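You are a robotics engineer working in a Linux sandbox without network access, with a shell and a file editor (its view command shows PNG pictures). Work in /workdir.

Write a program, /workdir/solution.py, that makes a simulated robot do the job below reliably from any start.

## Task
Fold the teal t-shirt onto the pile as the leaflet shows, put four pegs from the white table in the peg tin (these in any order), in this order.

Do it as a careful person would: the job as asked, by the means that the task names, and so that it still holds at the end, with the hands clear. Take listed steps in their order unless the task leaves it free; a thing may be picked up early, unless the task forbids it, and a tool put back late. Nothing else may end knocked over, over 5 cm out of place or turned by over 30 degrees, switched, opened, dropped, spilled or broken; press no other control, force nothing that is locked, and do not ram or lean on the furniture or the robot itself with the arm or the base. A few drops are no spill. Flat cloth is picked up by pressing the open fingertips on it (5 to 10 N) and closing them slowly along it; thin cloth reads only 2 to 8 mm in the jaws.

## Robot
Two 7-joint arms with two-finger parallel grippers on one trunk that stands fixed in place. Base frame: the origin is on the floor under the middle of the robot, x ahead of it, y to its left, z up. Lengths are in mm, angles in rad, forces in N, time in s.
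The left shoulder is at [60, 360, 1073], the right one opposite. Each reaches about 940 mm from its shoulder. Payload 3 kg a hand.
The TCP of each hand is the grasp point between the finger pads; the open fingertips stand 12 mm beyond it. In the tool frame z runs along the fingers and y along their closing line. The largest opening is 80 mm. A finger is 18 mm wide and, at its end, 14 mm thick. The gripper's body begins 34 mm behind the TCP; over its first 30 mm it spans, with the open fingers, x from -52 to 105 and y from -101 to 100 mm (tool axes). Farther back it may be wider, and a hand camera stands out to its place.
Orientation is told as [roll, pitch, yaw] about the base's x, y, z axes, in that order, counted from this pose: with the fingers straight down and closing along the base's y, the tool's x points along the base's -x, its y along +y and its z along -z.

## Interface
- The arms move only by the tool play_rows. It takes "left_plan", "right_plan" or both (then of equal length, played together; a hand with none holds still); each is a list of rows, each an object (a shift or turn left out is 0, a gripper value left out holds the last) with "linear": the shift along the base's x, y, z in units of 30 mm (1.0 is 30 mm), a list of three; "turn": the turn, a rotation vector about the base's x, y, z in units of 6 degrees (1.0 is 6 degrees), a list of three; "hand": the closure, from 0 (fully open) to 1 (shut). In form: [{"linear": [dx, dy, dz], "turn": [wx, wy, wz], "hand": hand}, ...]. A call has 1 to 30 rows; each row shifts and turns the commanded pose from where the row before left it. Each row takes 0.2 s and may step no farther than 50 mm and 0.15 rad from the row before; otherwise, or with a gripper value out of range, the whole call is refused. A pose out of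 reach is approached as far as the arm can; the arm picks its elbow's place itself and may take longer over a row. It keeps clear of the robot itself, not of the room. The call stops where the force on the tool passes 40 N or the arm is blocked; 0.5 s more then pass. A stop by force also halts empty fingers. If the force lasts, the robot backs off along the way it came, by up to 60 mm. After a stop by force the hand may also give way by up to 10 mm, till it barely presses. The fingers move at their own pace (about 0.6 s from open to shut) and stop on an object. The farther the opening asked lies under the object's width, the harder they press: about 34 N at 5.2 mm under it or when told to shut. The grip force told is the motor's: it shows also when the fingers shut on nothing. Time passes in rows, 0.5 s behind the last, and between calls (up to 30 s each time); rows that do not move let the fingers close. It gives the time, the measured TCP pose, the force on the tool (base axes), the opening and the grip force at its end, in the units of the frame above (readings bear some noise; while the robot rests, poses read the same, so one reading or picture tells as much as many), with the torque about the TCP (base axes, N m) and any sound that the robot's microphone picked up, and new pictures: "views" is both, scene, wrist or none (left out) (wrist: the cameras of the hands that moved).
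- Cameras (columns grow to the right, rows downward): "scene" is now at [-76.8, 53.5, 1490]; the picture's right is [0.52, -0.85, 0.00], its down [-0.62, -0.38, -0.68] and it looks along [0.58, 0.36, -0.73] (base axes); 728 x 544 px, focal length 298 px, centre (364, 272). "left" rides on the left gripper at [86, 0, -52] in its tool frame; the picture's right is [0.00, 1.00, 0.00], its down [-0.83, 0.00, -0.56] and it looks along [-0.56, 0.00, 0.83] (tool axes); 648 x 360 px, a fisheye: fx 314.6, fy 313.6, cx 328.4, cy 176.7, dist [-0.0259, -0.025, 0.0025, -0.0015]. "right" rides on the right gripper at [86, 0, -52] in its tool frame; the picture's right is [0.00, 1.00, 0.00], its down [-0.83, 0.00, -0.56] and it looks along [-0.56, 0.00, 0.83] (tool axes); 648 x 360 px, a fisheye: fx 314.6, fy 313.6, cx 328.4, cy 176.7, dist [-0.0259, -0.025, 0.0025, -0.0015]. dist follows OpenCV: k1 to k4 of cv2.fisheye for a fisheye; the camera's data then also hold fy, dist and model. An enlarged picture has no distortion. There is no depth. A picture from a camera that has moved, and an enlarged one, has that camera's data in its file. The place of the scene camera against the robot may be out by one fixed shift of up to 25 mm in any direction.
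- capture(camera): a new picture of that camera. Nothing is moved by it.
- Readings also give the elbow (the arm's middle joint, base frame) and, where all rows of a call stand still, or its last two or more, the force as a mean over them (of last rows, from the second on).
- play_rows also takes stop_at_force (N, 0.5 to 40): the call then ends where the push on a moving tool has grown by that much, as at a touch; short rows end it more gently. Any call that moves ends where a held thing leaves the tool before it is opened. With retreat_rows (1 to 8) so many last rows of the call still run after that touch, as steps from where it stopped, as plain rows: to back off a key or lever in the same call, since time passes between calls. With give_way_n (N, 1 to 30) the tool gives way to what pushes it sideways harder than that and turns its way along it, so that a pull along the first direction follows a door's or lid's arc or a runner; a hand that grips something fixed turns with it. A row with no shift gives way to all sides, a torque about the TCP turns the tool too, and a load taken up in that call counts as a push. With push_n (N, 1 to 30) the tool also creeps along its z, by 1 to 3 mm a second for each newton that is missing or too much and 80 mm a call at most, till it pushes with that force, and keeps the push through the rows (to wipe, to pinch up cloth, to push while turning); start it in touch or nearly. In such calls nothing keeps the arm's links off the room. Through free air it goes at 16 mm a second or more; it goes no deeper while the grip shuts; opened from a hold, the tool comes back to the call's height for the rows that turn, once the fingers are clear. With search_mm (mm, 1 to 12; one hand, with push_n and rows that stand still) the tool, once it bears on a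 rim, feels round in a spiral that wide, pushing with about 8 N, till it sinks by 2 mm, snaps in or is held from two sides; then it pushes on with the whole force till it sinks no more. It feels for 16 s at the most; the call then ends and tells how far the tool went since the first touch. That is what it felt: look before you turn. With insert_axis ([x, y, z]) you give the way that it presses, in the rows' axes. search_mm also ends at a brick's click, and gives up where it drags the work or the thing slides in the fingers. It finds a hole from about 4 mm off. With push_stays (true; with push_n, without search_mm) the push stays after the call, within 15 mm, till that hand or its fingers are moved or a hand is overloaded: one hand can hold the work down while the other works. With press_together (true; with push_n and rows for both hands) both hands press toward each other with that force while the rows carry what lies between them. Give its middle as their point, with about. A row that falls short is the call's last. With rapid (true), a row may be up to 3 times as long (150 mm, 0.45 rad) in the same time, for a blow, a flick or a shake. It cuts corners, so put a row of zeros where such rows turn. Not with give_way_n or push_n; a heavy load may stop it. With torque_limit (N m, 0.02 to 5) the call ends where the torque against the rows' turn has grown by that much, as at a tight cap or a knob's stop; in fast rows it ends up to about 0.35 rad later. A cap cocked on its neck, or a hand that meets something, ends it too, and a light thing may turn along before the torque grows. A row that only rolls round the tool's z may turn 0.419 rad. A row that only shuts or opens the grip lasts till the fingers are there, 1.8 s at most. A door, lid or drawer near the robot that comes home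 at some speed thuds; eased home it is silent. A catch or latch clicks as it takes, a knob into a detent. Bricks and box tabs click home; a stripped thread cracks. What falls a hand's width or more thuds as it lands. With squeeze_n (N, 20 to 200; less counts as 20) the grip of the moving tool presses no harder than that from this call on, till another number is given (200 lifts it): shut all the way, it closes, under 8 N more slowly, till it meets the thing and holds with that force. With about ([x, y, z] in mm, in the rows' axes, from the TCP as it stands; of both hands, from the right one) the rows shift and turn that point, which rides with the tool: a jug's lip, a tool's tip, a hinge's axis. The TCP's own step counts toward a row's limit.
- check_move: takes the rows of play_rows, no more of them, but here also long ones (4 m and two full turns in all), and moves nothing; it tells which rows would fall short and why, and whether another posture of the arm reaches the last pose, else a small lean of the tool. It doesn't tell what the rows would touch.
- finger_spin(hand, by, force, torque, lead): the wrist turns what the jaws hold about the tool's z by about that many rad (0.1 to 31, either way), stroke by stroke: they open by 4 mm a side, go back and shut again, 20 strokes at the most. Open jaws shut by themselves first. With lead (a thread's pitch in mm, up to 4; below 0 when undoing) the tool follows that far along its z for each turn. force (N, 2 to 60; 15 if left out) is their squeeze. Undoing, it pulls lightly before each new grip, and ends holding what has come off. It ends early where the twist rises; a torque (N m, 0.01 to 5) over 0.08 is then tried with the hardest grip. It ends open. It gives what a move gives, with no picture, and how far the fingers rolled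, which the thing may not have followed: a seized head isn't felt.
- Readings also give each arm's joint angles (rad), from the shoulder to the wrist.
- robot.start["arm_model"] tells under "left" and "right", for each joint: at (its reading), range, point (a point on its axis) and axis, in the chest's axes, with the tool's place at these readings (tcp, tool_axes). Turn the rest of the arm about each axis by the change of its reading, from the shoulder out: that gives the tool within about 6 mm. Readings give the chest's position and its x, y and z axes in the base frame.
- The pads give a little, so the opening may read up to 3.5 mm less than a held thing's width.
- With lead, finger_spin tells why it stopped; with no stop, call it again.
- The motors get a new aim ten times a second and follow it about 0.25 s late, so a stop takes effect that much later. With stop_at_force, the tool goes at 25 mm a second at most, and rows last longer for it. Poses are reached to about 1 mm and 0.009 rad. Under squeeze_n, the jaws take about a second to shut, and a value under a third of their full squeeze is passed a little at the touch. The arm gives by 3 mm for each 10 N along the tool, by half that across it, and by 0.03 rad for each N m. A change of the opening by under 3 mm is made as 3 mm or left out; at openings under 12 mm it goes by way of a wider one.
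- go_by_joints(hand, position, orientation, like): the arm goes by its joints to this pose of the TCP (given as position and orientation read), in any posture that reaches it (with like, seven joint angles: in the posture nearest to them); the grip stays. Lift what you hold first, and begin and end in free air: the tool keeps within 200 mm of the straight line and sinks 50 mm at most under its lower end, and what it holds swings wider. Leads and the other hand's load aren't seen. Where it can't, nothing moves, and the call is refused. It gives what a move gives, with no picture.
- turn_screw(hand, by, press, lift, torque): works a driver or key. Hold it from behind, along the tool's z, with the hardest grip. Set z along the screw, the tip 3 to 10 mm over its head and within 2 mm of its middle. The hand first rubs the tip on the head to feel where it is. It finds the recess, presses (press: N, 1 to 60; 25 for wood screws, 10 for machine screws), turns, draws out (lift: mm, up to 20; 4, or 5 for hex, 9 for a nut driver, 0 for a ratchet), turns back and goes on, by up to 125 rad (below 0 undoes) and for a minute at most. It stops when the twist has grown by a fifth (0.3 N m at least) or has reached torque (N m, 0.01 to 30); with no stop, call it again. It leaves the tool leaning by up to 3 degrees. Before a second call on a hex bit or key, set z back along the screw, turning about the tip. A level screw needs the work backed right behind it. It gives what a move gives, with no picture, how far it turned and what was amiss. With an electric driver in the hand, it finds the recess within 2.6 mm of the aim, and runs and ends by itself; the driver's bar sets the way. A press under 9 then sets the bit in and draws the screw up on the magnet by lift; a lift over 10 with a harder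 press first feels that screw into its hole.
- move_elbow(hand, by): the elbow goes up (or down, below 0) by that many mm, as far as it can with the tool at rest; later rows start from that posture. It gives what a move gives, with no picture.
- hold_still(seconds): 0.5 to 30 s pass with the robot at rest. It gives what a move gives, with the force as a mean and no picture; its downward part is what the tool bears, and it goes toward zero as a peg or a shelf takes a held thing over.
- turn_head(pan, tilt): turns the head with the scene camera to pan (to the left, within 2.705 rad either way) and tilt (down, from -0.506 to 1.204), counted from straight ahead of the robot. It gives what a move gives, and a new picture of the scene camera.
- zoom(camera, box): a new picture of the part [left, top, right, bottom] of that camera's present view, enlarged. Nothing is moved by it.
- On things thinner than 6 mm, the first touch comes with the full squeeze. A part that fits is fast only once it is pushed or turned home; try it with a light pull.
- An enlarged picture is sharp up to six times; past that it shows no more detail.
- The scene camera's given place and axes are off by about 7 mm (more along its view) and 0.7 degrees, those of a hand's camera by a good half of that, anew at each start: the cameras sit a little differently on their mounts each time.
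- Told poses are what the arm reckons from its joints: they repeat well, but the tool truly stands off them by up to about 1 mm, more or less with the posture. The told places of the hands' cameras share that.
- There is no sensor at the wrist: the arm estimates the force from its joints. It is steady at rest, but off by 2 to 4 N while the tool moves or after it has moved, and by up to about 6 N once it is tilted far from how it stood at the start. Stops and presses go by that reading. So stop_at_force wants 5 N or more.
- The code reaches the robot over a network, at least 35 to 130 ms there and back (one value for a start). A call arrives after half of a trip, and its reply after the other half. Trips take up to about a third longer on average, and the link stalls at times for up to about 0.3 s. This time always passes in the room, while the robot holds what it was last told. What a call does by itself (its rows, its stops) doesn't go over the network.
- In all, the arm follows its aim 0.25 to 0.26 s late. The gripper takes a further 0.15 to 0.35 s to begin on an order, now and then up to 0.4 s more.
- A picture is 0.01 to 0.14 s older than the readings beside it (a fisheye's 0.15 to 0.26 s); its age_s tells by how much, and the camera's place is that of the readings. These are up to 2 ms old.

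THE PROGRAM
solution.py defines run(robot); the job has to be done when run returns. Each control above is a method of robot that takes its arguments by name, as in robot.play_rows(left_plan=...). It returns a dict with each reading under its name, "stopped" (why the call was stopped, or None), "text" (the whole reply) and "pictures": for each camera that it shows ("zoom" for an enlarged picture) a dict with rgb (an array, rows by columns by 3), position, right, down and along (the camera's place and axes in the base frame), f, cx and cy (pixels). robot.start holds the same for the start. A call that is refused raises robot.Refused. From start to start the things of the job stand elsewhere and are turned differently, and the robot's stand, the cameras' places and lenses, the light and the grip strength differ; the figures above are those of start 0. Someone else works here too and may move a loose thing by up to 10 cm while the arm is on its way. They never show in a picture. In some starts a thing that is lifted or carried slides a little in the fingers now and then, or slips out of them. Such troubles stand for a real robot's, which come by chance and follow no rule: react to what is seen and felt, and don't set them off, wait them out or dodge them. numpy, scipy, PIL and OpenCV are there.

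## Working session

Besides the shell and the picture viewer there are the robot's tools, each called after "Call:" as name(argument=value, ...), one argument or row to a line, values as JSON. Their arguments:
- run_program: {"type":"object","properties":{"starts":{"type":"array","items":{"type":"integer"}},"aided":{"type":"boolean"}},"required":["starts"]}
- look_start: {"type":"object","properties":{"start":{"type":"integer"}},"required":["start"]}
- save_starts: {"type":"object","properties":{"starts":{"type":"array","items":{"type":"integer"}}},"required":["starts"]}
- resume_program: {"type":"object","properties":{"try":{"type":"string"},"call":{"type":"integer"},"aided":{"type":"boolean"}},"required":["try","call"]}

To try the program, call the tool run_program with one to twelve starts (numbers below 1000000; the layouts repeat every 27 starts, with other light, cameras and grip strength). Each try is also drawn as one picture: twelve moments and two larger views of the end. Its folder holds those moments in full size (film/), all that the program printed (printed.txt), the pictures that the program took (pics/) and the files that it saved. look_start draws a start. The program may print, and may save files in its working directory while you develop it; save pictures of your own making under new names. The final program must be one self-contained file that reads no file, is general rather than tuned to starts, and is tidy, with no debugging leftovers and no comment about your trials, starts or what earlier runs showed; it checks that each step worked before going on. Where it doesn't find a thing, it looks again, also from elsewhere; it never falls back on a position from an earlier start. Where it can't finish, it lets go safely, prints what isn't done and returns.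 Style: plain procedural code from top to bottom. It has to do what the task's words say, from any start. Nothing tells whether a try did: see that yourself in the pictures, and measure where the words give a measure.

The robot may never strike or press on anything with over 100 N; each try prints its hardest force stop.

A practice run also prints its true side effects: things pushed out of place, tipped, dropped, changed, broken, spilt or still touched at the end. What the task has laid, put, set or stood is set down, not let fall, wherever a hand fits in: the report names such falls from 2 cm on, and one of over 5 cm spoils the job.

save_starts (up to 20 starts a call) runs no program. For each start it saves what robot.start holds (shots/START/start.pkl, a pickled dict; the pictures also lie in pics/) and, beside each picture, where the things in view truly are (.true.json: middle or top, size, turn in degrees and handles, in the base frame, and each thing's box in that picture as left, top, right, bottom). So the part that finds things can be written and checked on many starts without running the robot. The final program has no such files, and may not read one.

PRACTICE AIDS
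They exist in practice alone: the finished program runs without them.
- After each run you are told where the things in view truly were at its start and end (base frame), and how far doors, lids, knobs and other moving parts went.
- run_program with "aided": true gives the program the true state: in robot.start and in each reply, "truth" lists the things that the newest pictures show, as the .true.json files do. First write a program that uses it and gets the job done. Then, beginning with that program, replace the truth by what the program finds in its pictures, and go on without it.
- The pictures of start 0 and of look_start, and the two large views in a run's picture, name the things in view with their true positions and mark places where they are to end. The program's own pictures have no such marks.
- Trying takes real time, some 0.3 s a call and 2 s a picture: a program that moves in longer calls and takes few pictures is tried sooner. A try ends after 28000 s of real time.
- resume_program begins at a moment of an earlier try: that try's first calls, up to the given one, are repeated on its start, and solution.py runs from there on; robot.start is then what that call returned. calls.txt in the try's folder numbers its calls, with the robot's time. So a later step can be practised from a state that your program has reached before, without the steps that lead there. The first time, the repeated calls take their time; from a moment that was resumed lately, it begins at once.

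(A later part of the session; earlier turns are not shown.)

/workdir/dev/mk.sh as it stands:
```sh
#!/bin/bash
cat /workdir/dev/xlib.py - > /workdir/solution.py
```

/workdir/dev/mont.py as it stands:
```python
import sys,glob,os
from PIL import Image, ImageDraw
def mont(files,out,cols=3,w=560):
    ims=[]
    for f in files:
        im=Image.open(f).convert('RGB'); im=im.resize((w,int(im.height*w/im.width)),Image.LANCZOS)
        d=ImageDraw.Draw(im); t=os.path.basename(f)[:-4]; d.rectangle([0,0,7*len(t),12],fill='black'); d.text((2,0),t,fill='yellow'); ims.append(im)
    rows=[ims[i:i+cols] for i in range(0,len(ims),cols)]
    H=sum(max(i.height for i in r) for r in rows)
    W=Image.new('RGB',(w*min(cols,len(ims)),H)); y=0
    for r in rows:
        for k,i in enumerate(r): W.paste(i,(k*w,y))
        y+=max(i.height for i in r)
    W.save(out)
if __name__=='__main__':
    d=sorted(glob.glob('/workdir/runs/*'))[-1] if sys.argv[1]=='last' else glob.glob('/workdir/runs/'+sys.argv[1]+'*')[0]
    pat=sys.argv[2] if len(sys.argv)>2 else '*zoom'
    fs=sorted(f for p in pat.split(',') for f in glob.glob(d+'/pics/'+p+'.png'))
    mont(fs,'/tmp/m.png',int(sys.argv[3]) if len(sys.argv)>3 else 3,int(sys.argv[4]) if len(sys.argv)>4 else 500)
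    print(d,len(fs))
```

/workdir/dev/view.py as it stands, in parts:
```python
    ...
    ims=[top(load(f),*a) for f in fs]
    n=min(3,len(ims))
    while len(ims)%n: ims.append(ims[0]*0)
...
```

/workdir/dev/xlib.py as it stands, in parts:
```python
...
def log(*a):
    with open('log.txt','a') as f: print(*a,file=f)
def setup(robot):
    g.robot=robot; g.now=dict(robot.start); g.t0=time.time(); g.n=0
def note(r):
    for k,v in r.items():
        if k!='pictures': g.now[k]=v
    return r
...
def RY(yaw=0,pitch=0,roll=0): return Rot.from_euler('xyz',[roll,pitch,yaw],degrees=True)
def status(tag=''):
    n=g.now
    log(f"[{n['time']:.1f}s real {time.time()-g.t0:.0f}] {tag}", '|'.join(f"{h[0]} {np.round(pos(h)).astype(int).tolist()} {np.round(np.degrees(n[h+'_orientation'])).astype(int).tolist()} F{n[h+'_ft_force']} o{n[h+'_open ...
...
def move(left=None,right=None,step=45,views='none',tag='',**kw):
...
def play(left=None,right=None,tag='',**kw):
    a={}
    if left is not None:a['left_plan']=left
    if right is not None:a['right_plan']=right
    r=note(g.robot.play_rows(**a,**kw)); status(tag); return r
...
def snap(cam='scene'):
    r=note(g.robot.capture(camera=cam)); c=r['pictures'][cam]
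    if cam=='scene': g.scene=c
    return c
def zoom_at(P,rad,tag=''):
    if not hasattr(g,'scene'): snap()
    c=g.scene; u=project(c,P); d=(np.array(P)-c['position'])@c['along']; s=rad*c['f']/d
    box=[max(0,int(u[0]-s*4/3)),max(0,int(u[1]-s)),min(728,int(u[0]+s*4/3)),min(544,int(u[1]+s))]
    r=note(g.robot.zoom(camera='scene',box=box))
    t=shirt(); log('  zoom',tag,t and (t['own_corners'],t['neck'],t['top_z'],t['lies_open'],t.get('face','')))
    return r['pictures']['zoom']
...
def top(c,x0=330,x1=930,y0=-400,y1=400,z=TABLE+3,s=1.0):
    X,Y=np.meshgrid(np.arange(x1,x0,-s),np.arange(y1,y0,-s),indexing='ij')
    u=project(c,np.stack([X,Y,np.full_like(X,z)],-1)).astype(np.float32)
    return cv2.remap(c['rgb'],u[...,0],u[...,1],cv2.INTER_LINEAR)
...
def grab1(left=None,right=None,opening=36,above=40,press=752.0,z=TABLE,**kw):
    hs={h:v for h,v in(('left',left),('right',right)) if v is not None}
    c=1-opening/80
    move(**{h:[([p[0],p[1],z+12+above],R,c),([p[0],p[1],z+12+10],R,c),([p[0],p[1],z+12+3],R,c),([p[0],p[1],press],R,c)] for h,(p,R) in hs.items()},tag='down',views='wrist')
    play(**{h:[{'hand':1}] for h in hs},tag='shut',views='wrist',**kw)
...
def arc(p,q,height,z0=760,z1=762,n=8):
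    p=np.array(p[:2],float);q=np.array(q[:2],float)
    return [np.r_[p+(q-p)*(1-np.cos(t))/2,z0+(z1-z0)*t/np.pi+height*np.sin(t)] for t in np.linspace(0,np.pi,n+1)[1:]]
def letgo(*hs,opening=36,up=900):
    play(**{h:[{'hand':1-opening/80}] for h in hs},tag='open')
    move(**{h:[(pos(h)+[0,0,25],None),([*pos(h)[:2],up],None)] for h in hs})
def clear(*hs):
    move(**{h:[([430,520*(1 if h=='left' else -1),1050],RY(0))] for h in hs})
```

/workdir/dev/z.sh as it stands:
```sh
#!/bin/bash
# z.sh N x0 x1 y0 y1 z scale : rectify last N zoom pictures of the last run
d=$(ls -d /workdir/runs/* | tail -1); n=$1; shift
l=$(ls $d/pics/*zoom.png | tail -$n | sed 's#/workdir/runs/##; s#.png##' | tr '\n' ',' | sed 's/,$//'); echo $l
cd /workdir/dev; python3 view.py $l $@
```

View /tmp/t.png

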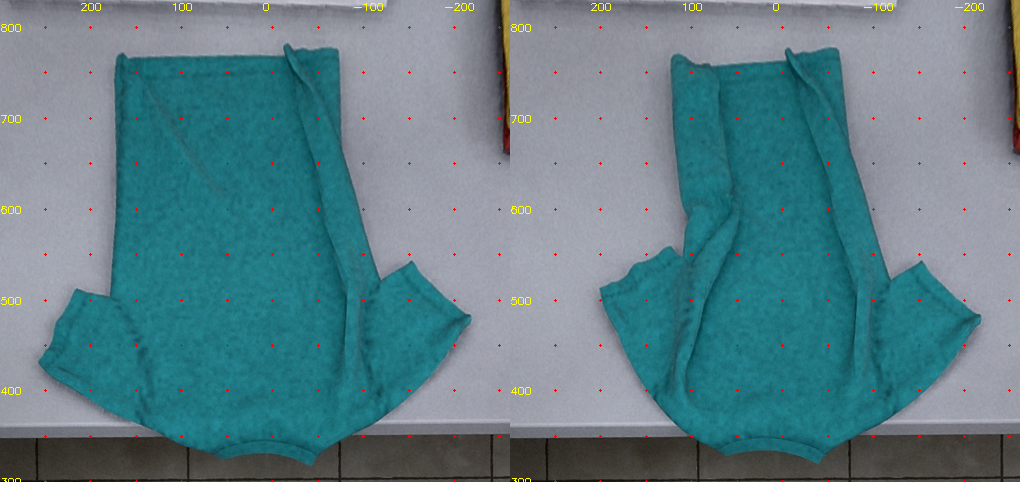

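```bash
cd /workdir/dev; tail -1 ../runs/018_start14/calls.txt; ./mk.sh <<'EOF'
def run(robot):
    setup(robot); note(robot.hold_still(seconds=0.5)); status(); snap()
    for h,A,B,y0,y1,sg in(('right',[505,-188.],[478,65.],137,53,1),('left',[526,156.],[468,-12.],-147+0,-65,-1)):
        A=np.array(A);B=np.array(B)
        move(**{h:[([*A,900],RY(y0),0.7)]})
        grab1(**{h:(A,RY(y0))},opening=26,press=752)
        W=arc(A,B,70,z1=785)
        move(**{h:[(p,RY(y0+(y1-y0)*(i+1)/8)) for i,p in enumerate(W)]},step=20,views='wrist')
        letgo(h,opening=34); clear(h)
        zoom_at([560,20,740],300)
        R=RY(90*sg)
        move(**{h:[([440,20-sg*50,900],R,0.4),([440,20-sg*50,780],R,0.4)]})
        move(**{h:[([445,20-sg*40,764],R),([455,20+sg*75,764],R),([455,20+sg*75,800],R)]},step=15)
        move(**{h:[([455,20+sg*75,900],R)]}); clear(h)
        zoom_at([560,20,740],300)
EOF
```

```text
85 148.4 s zoom
```

Call:
resume_program(
  try="018_start14",
  call=85,
  aided=true,
)

```text
start 14: the program ran to its end; ended at 215 s after 28 calls; force stops 0; side effects: none; picture: runs/019_start14/film.png
truly, at the start (base frame, mm): teal t-shirt middle [686.0, 42.0, 763.0], its own corners (two of the hem, then the upper outer ends) [[656.0, 38.0, 751.0], [647.0, 19.0, 741.0], [730.0, -12.0, 741.0], [598.0, 98.0, 741.0]], the middle of its top edge [736.0, 80.0, 742.0], 23% lying open; peg middle [483.0, -610.0, 748.0], turned -93.0 degrees; peg tin inside top [880.0, 602.0, 744.0], turned -88.0 degrees; peg middle [561.0, 358.0, 748.0], turned 149.0 degrees; peg middle [585.0, -426.0, 748.0], turned -21.0 degrees; peg middle [634.0, 528.0, 748.0], turned -64.0 degrees; folded yellow t-shirt middle [776.0, -316.0, 771.0], turned -89.0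 degrees; folded red t-shirt middle [775.0, -324.0, 750.0], turned -91.0 degrees; leaflet middle [932.0, 94.0, 873.0], turned -92.0 degrees
truly, at the end (base frame, mm): teal t-shirt middle [546.0, -55.0, 755.0], its own corners (two of the hem, then the upper outer ends) [[674.0, 79.0, 745.0], [736.0, 25.0, 753.0], [498.0, -81.0, 760.0], [518.0, -41.0, 780.0]], the middle of its top edge [362.0, -95.0, 757.0], 33% lying open; peg middle [483.0, -610.0, 748.0], turned -93.0 degrees; peg tin inside top [880.0, 602.0, 744.0], turned -88.0 degrees; peg middle [561.0, 358.0, 748.0], turned 149.0 degrees; peg middle [585.0, -426.0, 748.0], turned -21.0 degrees; peg middle [634.0, 528.0, 748.0], turned -64.0 degrees
```

```bash
cd /workdir/dev; grep -E 'zoom|shut|down|TEXT' ../runs/019_start14/log.txt | cut -c1-250; sed -i 's/n=min(3,len(ims))/n=min(4,len(ims))/' view.py; ./z.sh 4 300 830 -170 260 743 1.1
```

```text
[155.5s real 9] down l [430, 520, 1050] [0, 0, 0] F[-2.0, -0.3, 2.4] o25.8 g0.0|r [506, -187, 755] [0, 0, 137] F[-0.8, 0.7, 8.6] o26.4 g0.2 
[157.2s real 18] shut l [430, 520, 1050] [0, 0, 0] F[-2.0, -0.2, 2.6] o25.8 g0.0|r [506, -187, 755] [0, 0, 137] F[-0.3, 1.9, 9.0] o3.2 g17.0 
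  zoom  ([[751.0, 98.0, 746.0], [759.0, 14.0, 751.0], [485.0, 82.0, 758.0], [513.0, 209.0, 750.0]], [359.0, 25.0, 725.0], 771.0, 0.57, '')
  zoom  ([[755.0, 87.0, 746.0], [748.0, 3.0, 751.0], [496.0, 131.0, 759.0], [546.0, 244.0, 750.0]], [364.0, 100.0, 722.0], 774.0, 0.54, '')
[187.6s real 76] down l [527, 157, 758] [1, 0, -147] F[-4.3, 2.7, 16.4] o25.3 g0.1|r [429, -521, 1051] [0, 0, 0] F[1.0, 0.3, 2.0] o48.1 g0.1 
[193.1s real 97] shut l [528, 155, 758] [1, 1, -147] F[0.4, -0.7, 15.3] o7.8 g3.4|r [429, -521, 1051] [0, 0, 0] F[1.0, 0.3, 1.9] o48.1 g0.0 
  zoom  ([[711.0, 86.0, 745.0], [741.0, 9.0, 753.0], [484.0, 26.0, 757.0], [517.0, 55.0, 777.0]], [347.0, 39.0, 763.0], 794.0, 0.33, '')
  zoom  ([[674.0, 79.0, 745.0], [736.0, 25.0, 753.0], [498.0, -81.0, 760.0], [518.0, -41.0, 780.0]], [362.0, -95.0, 757.0], 794.0, 0.33, '')
019_start14/pics/127_zoom,019_start14/pics/133_zoom,019_start14/pics/143_zoom,019_start14/pics/149_zoom
```

View /tmp/t.png

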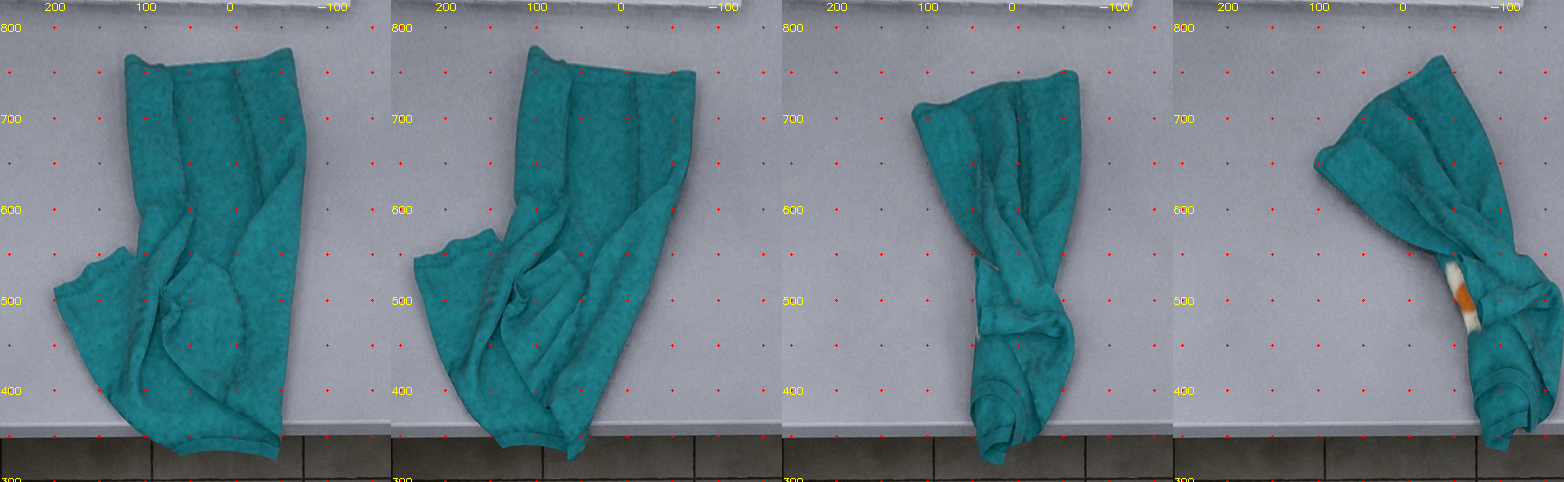

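```bash
cd /workdir/dev; grep -n zoom ../runs/019_start14/calls.txt | tail -4; ./mk.sh <<'EOF'
def run(robot):
    setup(robot); note(robot.hold_still(seconds=0.5)); status(); snap()
    for h,A,B,y0,y1,sg in(('left',[526,156.],[468,15.],-147+0,-65,-1),):
        A=np.array(A);B=np.array(B)
        move(**{h:[([*A,900],RY(y0),0.7)]})
        grab1(**{h:(A,RY(y0))},opening=26,press=752)
        W=arc(A,B,70,z1=790)
        move(**{h:[(p,RY(y0+(y1-y0)*(i+1)/8)) for i,p in enumerate(W)]},step=20,views='wrist')
        letgo(h,opening=34); clear(h)
        zoom_at([560,20,740],300)
EOF
```

```text
95:95 168.5 s zoom
100:100 181.4 s zoom
108:108 203.1 s zoom
113:113 214.7 s zoom
```

Call:
resume_program(
  try="019_start14",
  call=95,
  aided=true,
)

```text
start 14: the program ran to its end; ended at 191 s after 10 calls; force stops 0; side effects: none; picture: runs/020_start14/film.png
truly, at the start (base frame, mm): teal t-shirt middle [686.0, 42.0, 763.0], its own corners (two of the hem, then the upper outer ends) [[656.0, 38.0, 751.0], [647.0, 19.0, 741.0], [730.0, -12.0, 741.0], [598.0, 98.0, 741.0]], the middle of its top edge [736.0, 80.0, 742.0], 23% lying open; peg middle [483.0, -610.0, 748.0], turned -93.0 degrees; peg tin inside top [880.0, 602.0, 744.0], turned -88.0 degrees; peg middle [561.0, 358.0, 748.0], turned 149.0 degrees; peg middle [585.0, -426.0, 748.0], turned -21.0 degrees; peg middle [634.0, 528.0, 748.0], turned -64.0 degrees; folded yellow t-shirt middle [776.0, -316.0, 771.0], turned -89.0 degrees; folded red t-shirt middle [775.0, -324.0, 750.0], turned -91.0 degrees; leaflet middle [932.0, 94.0, 873.0], turned -92.0 degrees
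truly, at the end (base frame, mm): teal t-shirt middle [552.0, 28.0, 750.0], its own corners (two of the hem, then the upper outer ends) [[757.0, 81.0, 753.0], [759.0, 14.0, 751.0], [483.0, 69.0, 755.0], [504.0, 47.0, 763.0]], the middle of its top edge [362.0, 24.0, 721.0], 43% lying open; peg middle [483.0, -610.0, 748.0], turned -93.0 degrees; peg tin inside top [880.0, 602.0, 744.0], turned -88.0 degrees; peg middle [561.0, 358.0, 748.0], turned 149.0 degrees; peg middle [585.0, -426.0, 748.0], turned -21.0 degrees; peg middle [634.0, 528.0, 748.0], turned -64.0 degrees
```

```bash
cd /workdir/dev; grep -E 'zoom|shut|down|TEXT' ../runs/020_start14/log.txt | cut -c1-250; ./z.sh 1 300 830 -170 260 745 1.0; python3 - <<'EOF'
import glob
from PIL import Image
a=Image.open('/tmp/t.png'); fs=sorted(glob.glob('/workdir/runs/020_start14/pics/*left.png'))
W=Image.new('RGB',(a.width+648,720)); W.paste(a,(0,0)); W.paste(Image.open(fs[-3]),(a.width,0)); W.paste(Image.open(fs[-1]),(a.width,360)); W.save('/tmp/t.png')
EOF
```

```text
[175.7s real 8] down l [526, 156, 755] [0, 0, -147] F[-2.1, 2.1, 9.0] o25.8 g0.3|r [431, -519, 1049] [0, 0, 0] F[-0.6, 1.6, 1.7] o34.0 g0.0 
[181.3s real 33] shut l [527, 156, 755] [0, 0, -147] F[-1.5, 0.2, 8.2] o5.3 g4.1|r [431, -519, 1049] [0, 0, 0] F[-0.5, 1.5, 1.7] o34.0 g0.1 
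  zoom  ([[757.0, 81.0, 753.0], [759.0, 14.0, 751.0], [483.0, 69.0, 755.0], [504.0, 47.0, 763.0]], [362.0, 24.0, 721.0], 788.0, 0.43, '')
020_start14/pics/141_zoom
```

View /tmp/t.png

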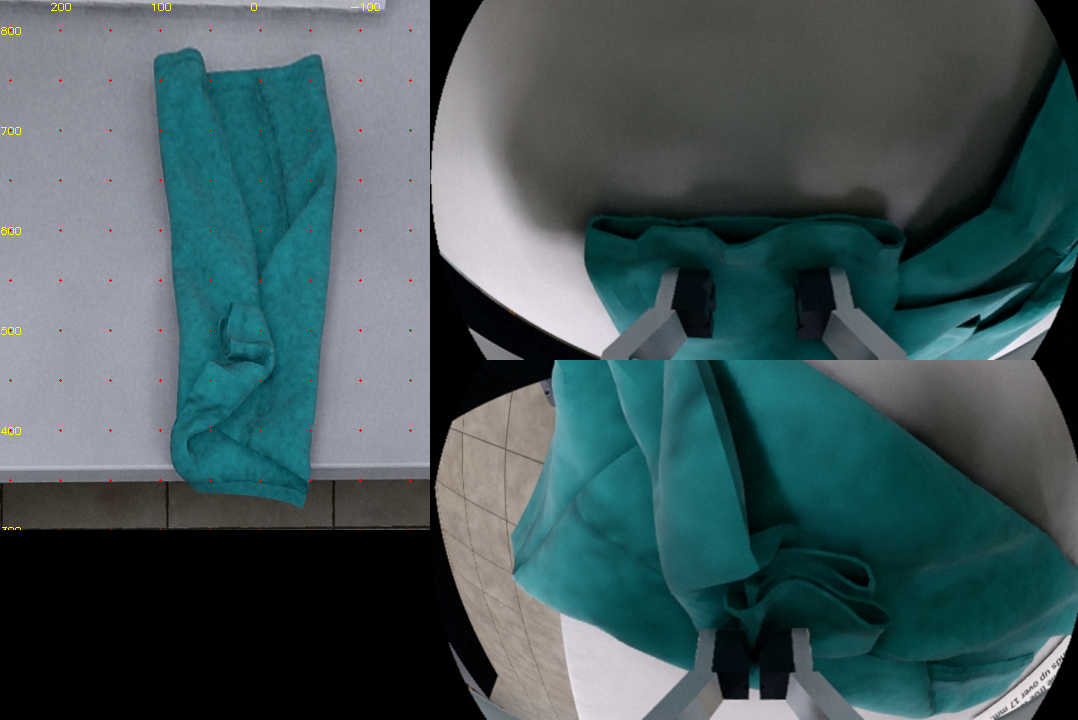

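```bash
cd /workdir/dev; tail -1 ../runs/020_start14/calls.txt; ./mk.sh <<'EOF'
def tilt(R,ax,deg): return Rot.from_rotvec(np.radians(deg)*np.array(ax,float))*R
def run(robot):
    setup(robot); note(robot.hold_still(seconds=0.5)); status(); snap()
    RL=tilt(RY(-90),[1,0,0],-12); RR=tilt(RY(90),[1,0,0],12)
    A=np.array([748,82.]); B=np.array([748,-38.])
    move(left=[([*A+[0,60],900],RL,0.7),([*A,850],RL,0.7)],right=[([*B-[0,60],900],RR,0.7),([*B,850],RR,0.7)])
    grab1(left=(A,RL),right=(B,RR),opening=28,press=753)
    zoom_at([560,20,740],300)
    a=arc(A,[352,80],150,z1=790,n=10); b=arc(B,[352,-40],150,z1=790,n=10)
    move(left=[(p,tilt(RL,[0,1,0],-2*(i+1))) for i,p in enumerate(a[:5])],right=[(p,tilt(RR,[0,1,0],-2*(i+1))) for i,p in enumerate(b[:5])],step=25,views='wrist')
    zoom_at([560,20,740],300)
    move(left=[(p,tilt(RL,[0,1,0],-2*(i+6))) for i,p in enumerate(a[5:])],right=[(p,tilt(RR,[0,1,0],-2*(i+6))) for i,p in enumerate(b[5:])],step=25,views='wrist')
    letgo('left','right',opening=34); clear('left','right')
    zoom_at([480,20,740],220)
EOF
```

```text
105 190.7 s zoom
```

Call:
resume_program(
  try="020_start14",
  call=105,
  aided=true,
)

```text
start 14: the program ran to its end; ended at 221 s after 13 calls; force stops 0; side effects: none; picture: runs/021_start14/film.png
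truly, at the start (base frame, mm): teal t-shirt middle [686.0, 42.0, 763.0], its own corners (two of the hem, then the upper outer ends) [[656.0, 38.0, 751.0], [647.0, 19.0, 741.0], [730.0, -12.0, 741.0], [598.0, 98.0, 741.0]], the middle of its top edge [736.0, 80.0, 742.0], 23% lying open; peg middle [483.0, -610.0, 748.0], turned -93.0 degrees; peg tin inside top [880.0, 602.0, 744.0], turned -88.0 degrees; peg middle [561.0, 358.0, 748.0], turned 149.0 degrees; peg middle [585.0, -426.0, 748.0], turned -21.0 degrees; peg middle [634.0, 528.0, 748.0], turned -64.0 degrees; folded yellow t-shirt middle [776.0, -316.0, 771.0], turned -89.0 degrees; folded red t-shirt middle [775.0, -324.0, 750.0], turned -91.0 degrees; leaflet middle [932.0, 94.0, 873.0], turned -92.0 degrees
truly, at the end (base frame, mm): teal t-shirt middle [455.0, 28.0, 755.0], its own corners (two of the hem, then the upper outer ends) [[346.0, 84.0, 722.0], [352.0, -15.0, 714.0], [484.0, 68.0, 755.0], [502.0, 50.0, 761.0]], the middle of its top edge [367.0, 18.0, 721.0], 23% lying open; peg middle [483.0, -610.0, 748.0], turned -93.0 degrees; peg tin inside top [880.0, 602.0, 744.0], turned -88.0 degrees; peg middle [561.0, 358.0, 748.0], turned 149.0 degrees; peg middle [585.0, -426.0, 748.0], turned -21.0 degrees; peg middle [634.0, 528.0, 748.0], turned -64.0 degrees
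```

```bash
cd /workdir/dev; cat ../runs/021_start14/log.txt | cut -c1-250; python3 mont.py last '*zoom,*left' 3 480
```

```text
[191.8s real 1]  l [430, 520, 1050] [0, 0, 0] F[-1.0, -1.8, 0.8] o34.4 g0.0|r [431, -519, 1050] [0, 0, 0] F[0.6, 0.0, 0.8] o34.0 g0.1 
[196.9s real 7]  l [749, 82, 850] [0, -12, -90] F[-1.1, -0.2, 1.3] o24.3 g0.0|r [748, -38, 850] [0, -12, 90] F[0.4, 2.9, 1.3] o24.1 g0.0 
[199.1s real 17] down l [750, 81, 758] [0, -12, -90] F[1.6, -0.8, 10.6] o28.1 g0.1|r [749, -38, 758] [0, -12, 90] F[-2.6, 1.9, 8.6] o28.3 g0.3 
[204.6s real 48] shut l [749, 81, 759] [0, -12, -90] F[-0.7, -0.6, 10.3] o3.6 g24.2|r [749, -38, 758] [0, -12, 90] F[-2.4, 0.7, 9.2] o3.4 g5.5 
  zoom  ([[759.0, 80.0, 743.0], [767.0, 13.0, 750.0], [487.0, 68.0, 755.0], [510.0, 49.0, 763.0]], [362.0, 19.0, 725.0], 788.0, 0.43, '')
[208.4s real 79]  l [548, 82, 919] [10, -12, -92] F[-1.5, -0.4, 1.9] o3.4 g23.8|r [549, -39, 920] [-10, -12, 92] F[-0.2, 1.9, 2.1] o1.7 g23.8 
  zoom  ([[565.0, 74.0, 902.0], [580.0, -1.0, 896.0], [486.0, 68.0, 755.0], [510.0, 48.0, 764.0]], [363.0, 19.0, 724.0], 921.0, 0.24, '')
[211.9s real 105]  l [353, 79, 790] [21, -11, -94] F[-2.8, -1.2, 2.4] o3.4 g23.8|r [352, -40, 790] [-20, -11, 94] F[-0.6, 1.3, 3.5] o1.7 g24.0 
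[213.1s real 111] open l [353, 79, 790] [21, -11, -94] F[-2.8, -1.8, 1.9] o34.4 g0.0|r [352, -40, 790] [-21, -11, 94] F[0.0, 0.9, 4.1] o33.6 g0.0 
[215.4s real 122]  l [353, 80, 899] [21, -11, -94] F[-1.6, 0.0, 0.1] o34.4 g0.1|r [352, -40, 900] [-21, -11, 94] F[-0.2, 0.4, 0.9] o33.6 g0.1 
[221.4s real 129]  l [430, 519, 1050] [0, 0, 0] F[0.6, -0.1, -0.7] o34.4 g0.2|r [430, -519, 1050] [0, 0, 0] F[-0.9, 2.5, 1.8] o33.6 g0.2 
  zoom  ([[346.0, 84.0, 722.0], [352.0, -15.0, 714.0], [484.0, 68.0, 755.0], [502.0, 50.0, 761.0]], [367.0, 18.0, 721.0], 785.0, 0.23, '')
/workdir/runs/021_start14 8
```

View /tmp/m.png

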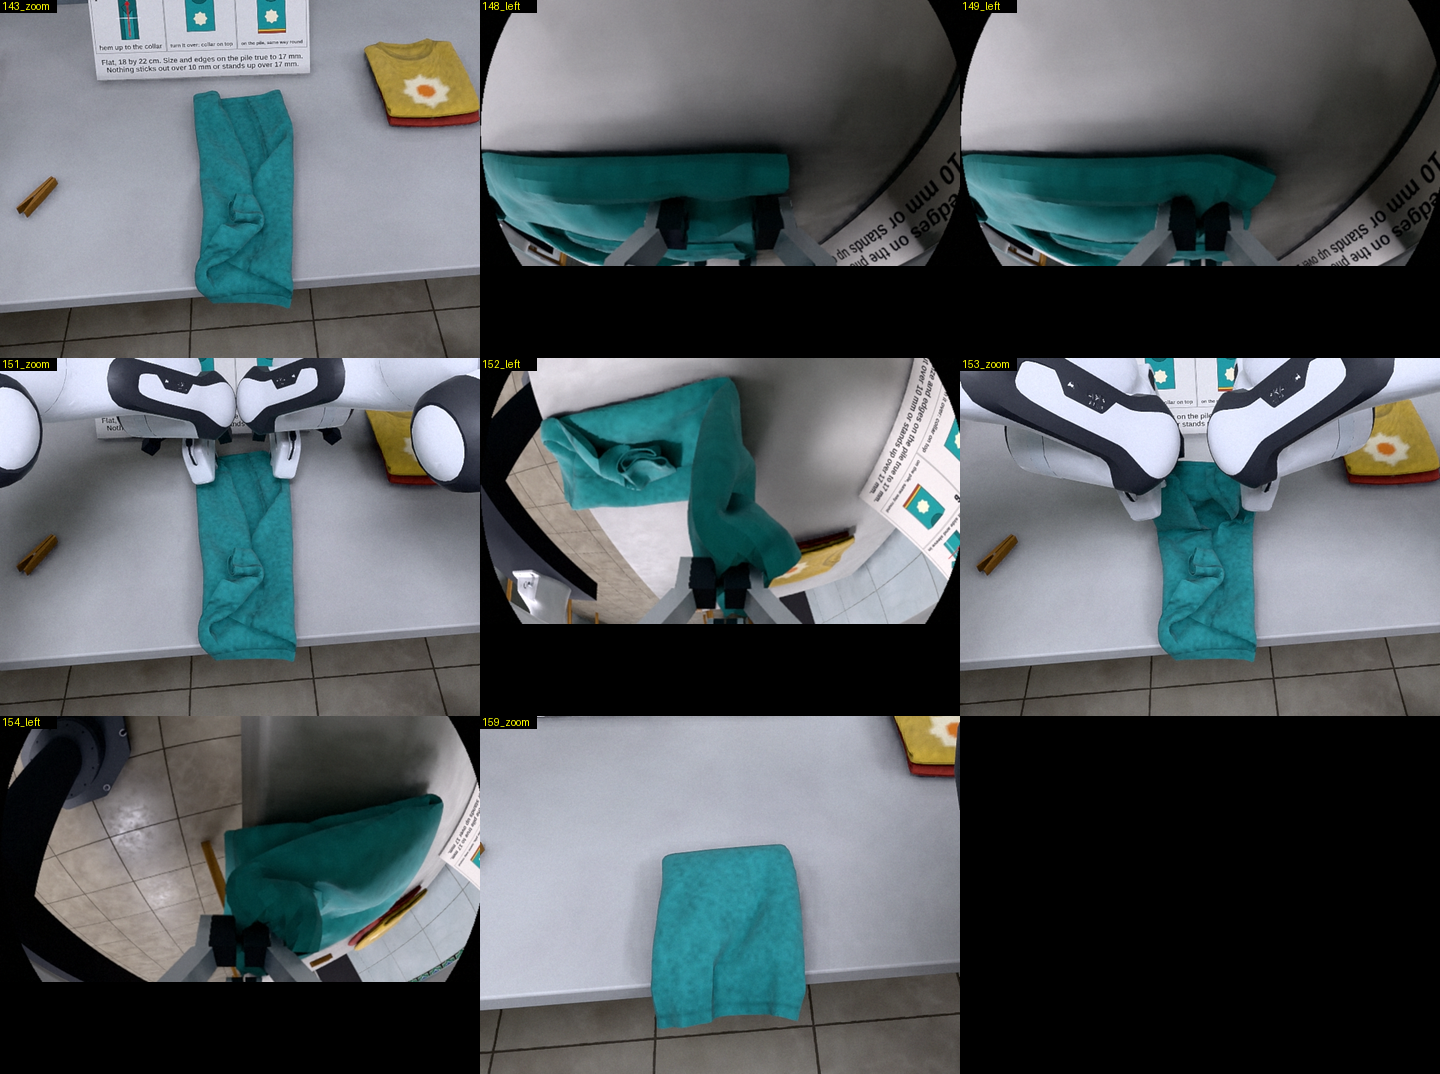

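```bash
cd /workdir/dev; tail -1 ../runs/021_start14/calls.txt; cat >> xlib.py <<'EOF'
def tilt(R,ax,deg): return Rot.from_rotvec(np.radians(deg)*np.array(ax,float))*R
def teal_points(c,z=745,x0=280,x1=815,y0=-330,y1=350):
    im=top(c,x0,x1,y0,y1,z).astype(float)+4
    m=((im[...,0]<0.62*im[...,1])&(im[...,0]<0.62*im[...,2])).astype(np.uint8)
    m=cv2.morphologyEx(m,cv2.MORPH_OPEN,np.ones((3,3)))
    n,l,st,_=cv2.connectedComponentsWithStats(m); i,j=np.nonzero(l==1+np.argmax(st[1:,4]))
    return np.c_[x1-i,y1-j].astype(float)
EOF
./mk.sh <<'EOF'
def run(robot):
    setup(robot); note(robot.hold_still(seconds=0.5)); status(); snap()
    P=teal_points(zoom_at([480,20,740],220),z=752); far=np.percentile(P[:,0],99)+1; Q=P[P[:,0]>far-80]; yc=(Q[:,1].min()+Q[:,1].max())/2; log(far,yc,Q[:,1].min(),Q[:,1].max())
    A=np.array([far-14,yc]); R=RY(90)
    move(right=[([*A,900],R,0.6)])
    grab1(right=(A,R),opening=34,press=754)
    move(right=[([A[0]-15,yc,830],R),([A[0]-70,yc,920],R),([A[0]-140,yc,990],R),([A[0]-150,yc,1060],R)],step=20,views='wrist')
    move(left=[([430,400,1000],RY(-90,0,0)*RY(0,0,0))])
    T=lambda a:tilt(R,[0,1,0],-a)
    move(right=[([700,-316,1060],T(30)),([925,-316,1040],T(50))],step=25)
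    zoom_at([850,-316,900],220)
    move(right=[([925,-316,990],T(50)),([860,-316,950],T(50)),([780,-316,890],T(48))],step=20)
    zoom_at([800,-316,820],220)
    move(right=[([710,-316,830],T(45)),([675,-316,802],T(40))],step=20,views='wrist')
    play(right=[{'hand':0.62}],tag='open')
    move(right=[([645,-316,838],None),([620,-316,920],None)],step=20); clear('right')
    zoom_at([776,-316,790],170)
    move(right=[([640,-560,880],tilt(RY(-90),[1,0,0],35))],views='wrist')
    clear('right')
EOF
```

```text
118 221.4 s zoom
```

Call:
resume_program(
  try="021_start14",
  call=118,
  aided=true,
)

```text
start 14: the program ran to its end; ended at 264 s after 19 calls; force stops 0; side effects: none; picture: runs/022_start14/film.png
truly, at the start (base frame, mm): teal t-shirt middle [686.0, 42.0, 763.0], its own corners (two of the hem, then the upper outer ends) [[656.0, 38.0, 751.0], [647.0, 19.0, 741.0], [730.0, -12.0, 741.0], [598.0, 98.0, 741.0]], the middle of its top edge [736.0, 80.0, 742.0], 23% lying open; peg middle [483.0, -610.0, 748.0], turned -93.0 degrees; peg tin inside top [880.0, 602.0, 744.0], turned -88.0 degrees; peg middle [561.0, 358.0, 748.0], turned 149.0 degrees; peg middle [585.0, -426.0, 748.0], turned -21.0 degrees; peg middle [634.0, 528.0, 748.0], turned -64.0 degrees; folded yellow t-shirt middle [776.0, -316.0, 771.0], turned -89.0 degrees; folded red t-shirt middle [775.0, -324.0, 750.0], turned -91.0 degrees; leaflet middle [932.0, 94.0, 873.0], turned -92.0 degrees
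truly, at the end (base frame, mm): teal t-shirt middle [796.0, -314.0, 795.0], its own corners (two of the hem, then the upper outer ends) [[920.0, -263.0, 761.0], [868.0, -403.0, 794.0], [792.0, -270.0, 814.0], [886.0, -210.0, 742.0]], the middle of its top edge [881.0, -387.0, 789.0], 28% lying open; peg middle [483.0, -610.0, 748.0], turned -93.0 degrees; peg tin inside top [880.0, 602.0, 744.0], turned -88.0 degrees; peg middle [561.0, 358.0, 748.0], turned 149.0 degrees; peg middle [585.0, -426.0, 748.0], turned -21.0 degrees; peg middle [634.0, 528.0, 748.0], turned -64.0 degrees
```

```bash
cd /workdir/dev; cat ../runs/022_start14/log.txt | sed 's/ l \[.*|r/ r/' | cut -c1-250; python3 mont.py last '*zoom,*right' 4 420
```

```text
[222.5s real 1]  r [430, -519, 1050] [0, 0, 0] F[-0.7, 2.7, 1.7] o33.6 g0.1 
  zoom  ([[346.0, 84.0, 722.0], [352.0, -15.0, 714.0], [484.0, 68.0, 755.0], [502.0, 50.0, 761.0]], [367.0, 18.0, 721.0], 785.0, 0.23, '')
541.0 10.5 -73.0 94.0
[225.9s real 6]  r [526, 11, 900] [0, 0, 90] F[-0.7, 0.1, 2.1] o33.6 g0.1 
[227.7s real 17] down r [529, 10, 762] [0, 0, 90] F[-2.0, -0.2, 18.7] o34.2 g1.2 
[229.0s real 31] shut r [529, 10, 761] [0, 0, 90] F[-0.4, -0.5, 16.9] o6.1 g23.6 
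[234.1s real 63]  r [375, 10, 1053] [0, 0, 90] F[1.1, 1.9, 1.0] o5.5 g24.2 
[237.1s real 76]  r [375, 10, 1053] [0, 0, 90] F[0.6, 2.9, 2.4] o5.5 g24.1 
[243.5s real 112]  r [926, -315, 1042] [-50, 0, 90] F[1.4, -0.5, 4.4] o4.9 g23.7 
  zoom  ([[971.0, -281.0, 778.0], [923.0, -367.0, 831.0], [965.0, -286.0, 922.0], [956.0, -247.0, 760.0]], [965.0, -361.0, 834.0], 1051.0, 0.11, '')
[246.6s real 126]  r [780, -316, 889] [-48, 0, 90] F[0.1, 0.0, 3.7] o4.9 g24.2 
  zoom  ([[974.0, -281.0, 742.0], [902.0, -375.0, 751.0], [888.0, -276.0, 827.0], [962.0, -245.0, 741.0]], [933.0, -366.0, 747.0], 904.0, 0.21, '')
[248.8s real 138]  r [674, -316, 803] [-40, 0, 90] F[1.8, 0.5, 6.2] o4.9 g24.0 
[249.9s real 145] open r [674, -316, 802] [-39, 0, 90] F[0.4, 0.4, 4.0] o30.0 g0.1 
[252.1s real 149]  r [620, -316, 920] [-39, 0, 90] F[0.5, 1.1, 3.8] o30.0 g0.1 
[257.5s real 152]  r [430, -521, 1049] [0, 0, 0] F[0.5, 1.3, 2.2] o30.0 g0.1 
  zoom  ([[920.0, -263.0, 761.0], [868.0, -403.0, 794.0], [792.0, -270.0, 814.0], [886.0, -210.0, 742.0]], [881.0, -387.0, 789.0], 827.0, 0.28, '')
[260.5s real 155]  r [640, -561, 880] [0, 35, -90] F[-1.5, 3.1, 3.6] o30.0 g0.1 
[263.5s real 157]  r [430, -520, 1051] [0, 0, 0] F[1.2, 1.3, 1.2] o30.0 g0.0 
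/workdir/runs/022_start14 10
```

View /tmp/m.png

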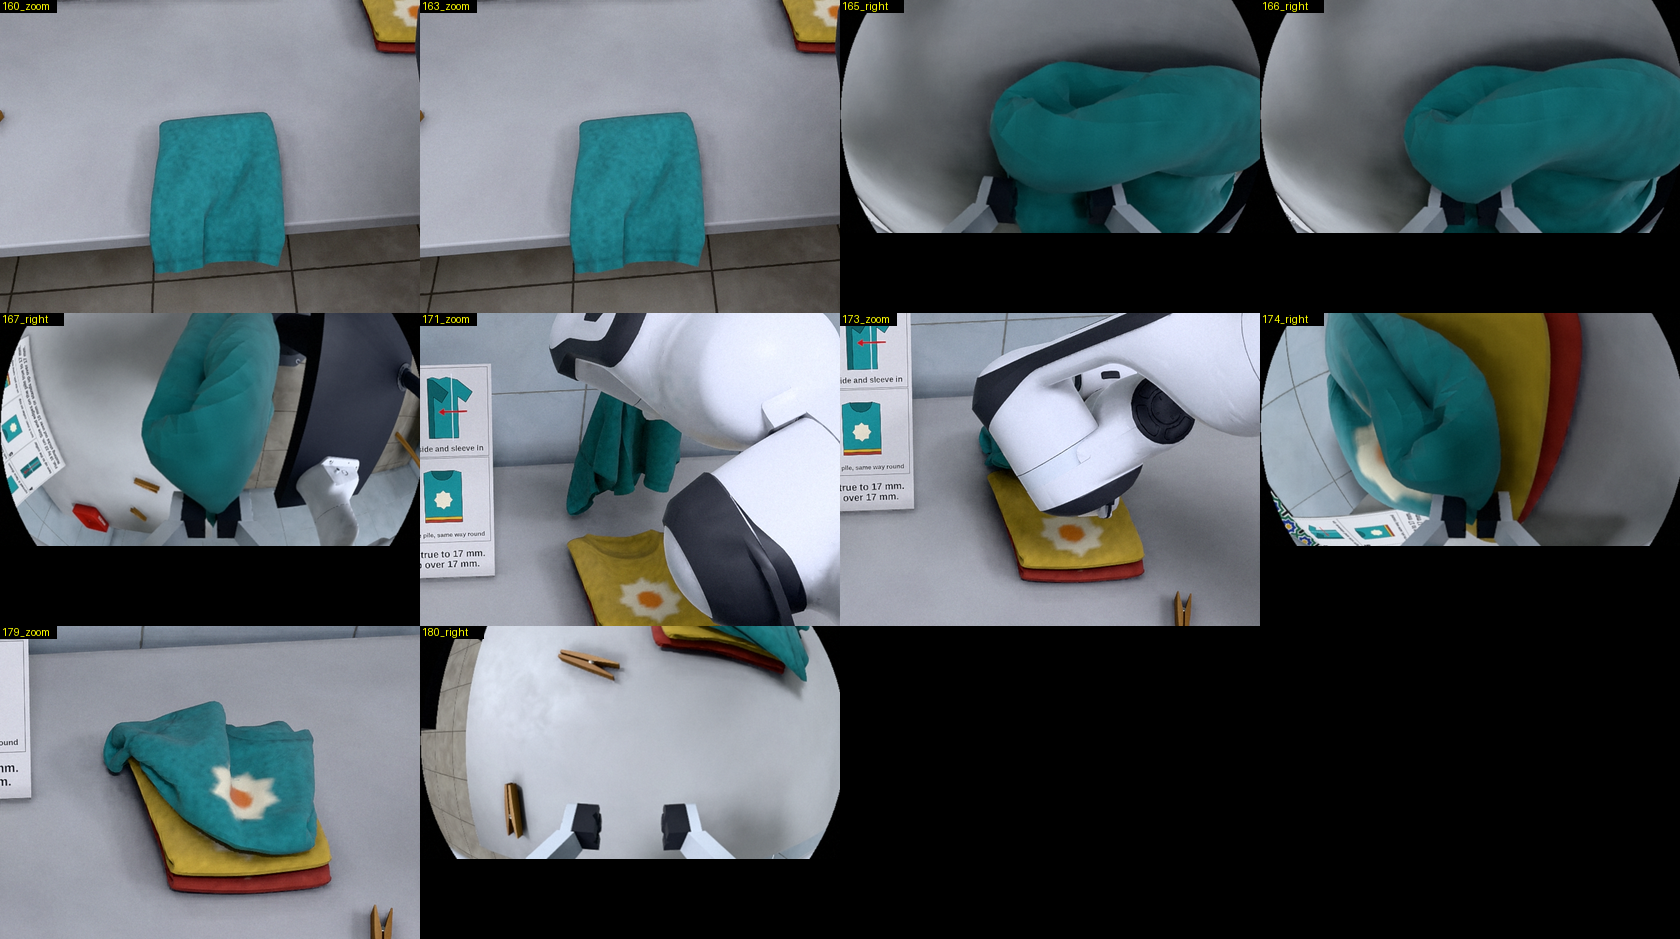

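```bash
cd /workdir/dev; ./mk.sh <<'EOF'
def run(robot):
    setup(robot); note(robot.hold_still(seconds=0.5)); status(); snap()
    RL=tilt(RY(-90),[1,0,0],-12); RR=tilt(RY(90),[1,0,0],12)
    A=np.array([526,76.]); B=np.array([526,-52.])
    move(left=[([*A+[0,60],900],RL,0.6),([*A,850],RL,0.6)],right=[([*B-[0,60],900],RR,0.6),([*B,850],RR,0.6)])
    grab1(left=(A,RL),right=(B,RR),opening=34,press=756)
    def go(way,**k): move(left=[([x,A[1]+2,z],tilt(RL,[0,1,0],-t)) for x,z,t in way],right=[([x,B[1]-2,z],tilt(RR,[0,1,0],-t)) for x,z,t in way],**k)
    go([(530,800,0),(580,900,0),(680,1000,0),(760,1010,0)],step=25,views='wrist')
    zoom_at([760,20,880],220)
    go([(750,975,0),(690,930,10),(600,850,20),(520,790,25),(500,775,25)],step=20,views='wrist')
    play(left=[{'hand':0.62}],right=[{'hand':0.62}],tag='open')
    go([(475,810,25),(470,900,10)]); clear('left','right')
    zoom_at([620,20,750],170)
EOF
```

```text
(no output)
```

Call:
resume_program(
  try="021_start14",
  call=118,
  aided=true,
)

```text
start 14: the program ran to its end; ended at 257 s after 12 calls; force stops 0; side effects: none; picture: runs/023_start14/film.png
truly, at the start (base frame, mm): teal t-shirt middle [686.0, 42.0, 763.0], its own corners (two of the hem, then the upper outer ends) [[656.0, 38.0, 751.0], [647.0, 19.0, 741.0], [730.0, -12.0, 741.0], [598.0, 98.0, 741.0]], the middle of its top edge [736.0, 80.0, 742.0], 23% lying open; peg middle [483.0, -610.0, 748.0], turned -93.0 degrees; peg tin inside top [880.0, 602.0, 744.0], turned -88.0 degrees; peg middle [561.0, 358.0, 748.0], turned 149.0 degrees; peg middle [585.0, -426.0, 748.0], turned -21.0 degrees; peg middle [634.0, 528.0, 748.0], turned -64.0 degrees; folded yellow t-shirt middle [776.0, -316.0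, 771.0], turned -89.0 degrees; folded red t-shirt middle [775.0, -324.0, 750.0], turned -91.0 degrees; leaflet middle [932.0, 94.0, 873.0], turned -92.0 degrees
truly, at the end (base frame, mm): teal t-shirt middle [577.0, 27.0, 756.0], its own corners (two of the hem, then the upper outer ends) [[686.0, 92.0, 741.0], [676.0, -42.0, 750.0], [568.0, 66.0, 762.0], [540.0, 56.0, 755.0]], the middle of its top edge [693.0, 19.0, 742.0], 25% lying open; peg middle [483.0, -610.0, 748.0], turned -93.0 degrees; peg tin inside top [880.0, 602.0, 744.0], turned -88.0 degrees; peg middle [561.0, 358.0, 748.0], turned 149.0 degrees; peg middle [585.0, -426.0, 748.0], turned -21.0 degrees; peg middle [634.0, 528.0, 748.0], turned -64.0 degrees
```

```bash
cd /workdir/dev; cat ../runs/023_start14/log.txt | cut -c1-250; python3 mont.py last '*zoom,*right' 4 420
```

```text
[222.5s real 1]  l [430, 520, 1051] [0, 0, 0] F[0.2, 0.0, -0.8] o34.4 g0.1|r [430, -519, 1050] [0, 0, 0] F[-0.8, 2.7, 1.7] o33.6 g0.1 
[228.3s real 6]  l [525, 76, 849] [0, -12, -90] F[-1.0, -1.7, 0.3] o31.4 g0.0|r [526, -54, 850] [0, -12, 90] F[-0.2, 2.1, 2.3] o33.6 g0.0 
[230.8s real 21] down l [528, 75, 763] [0, -12, -90] F[-0.2, -0.4, 17.4] o33.6 g0.1|r [527, -52, 758] [0, -12, 90] F[0.7, 0.7, 9.4] o33.6 g0.5 
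[236.3s real 60] shut l [528, 76, 763] [0, -12, -90] F[-2.1, 2.9, 17.3] o6.8 g14.8|r [526, -52, 758] [0, -12, 90] F[-1.5, 0.2, 8.0] o8.0 g6.6 
[241.1s real 89]  l [758, 78, 1003] [0, -12, -90] F[0.3, -0.5, 0.9] o4.9 g24.5|r [760, -53, 1009] [0, -12, 90] F[1.3, 2.6, 1.4] o7.0 g4.2 
  zoom  ([[718.0, 83.0, 794.0], [735.0, -48.0, 800.0], [760.0, 64.0, 928.0], [753.0, 52.0, 952.0]], [771.0, 4.0, 795.0], 1013.0, 0.09, '')
[246.4s real 121]  l [500, 78, 776] [25, -11, -95] F[-0.6, -1.5, 2.6] o4.8 g23.9|r [500, -54, 774] [-25, -11, 95] F[-1.7, 1.0, 5.5] o7.0 g4.5 
[252.0s real 146] open l [500, 78, 776] [25, -11, -95] F[-1.3, -1.5, 2.0] o30.8 g0.1|r [500, -55, 774] [-25, -11, 95] F[0.2, 0.4, 4.1] o30.0 g0.0 
[253.8s real 152]  l [470, 78, 900] [10, -12, -92] F[-1.6, -1.3, 0.5] o30.8 g0.1|r [469, -54, 900] [-10, -12, 92] F[0.4, 2.1, 1.9] o30.0 g0.1 
[256.9s real 154]  l [430, 520, 1050] [0, 0, 0] F[-0.2, -2.5, 0.6] o30.8 g0.2|r [430, -520, 1050] [0, 0, 0] F[0.3, 2.6, 1.5] o30.0 g0.2 
  zoom  ([[686.0, 92.0, 741.0], [676.0, -42.0, 750.0], [568.0, 66.0, 762.0], [540.0, 56.0, 755.0]], [693.0, 19.0, 742.0], 783.0, 0.25, '')
/workdir/runs/023_start14 7
```

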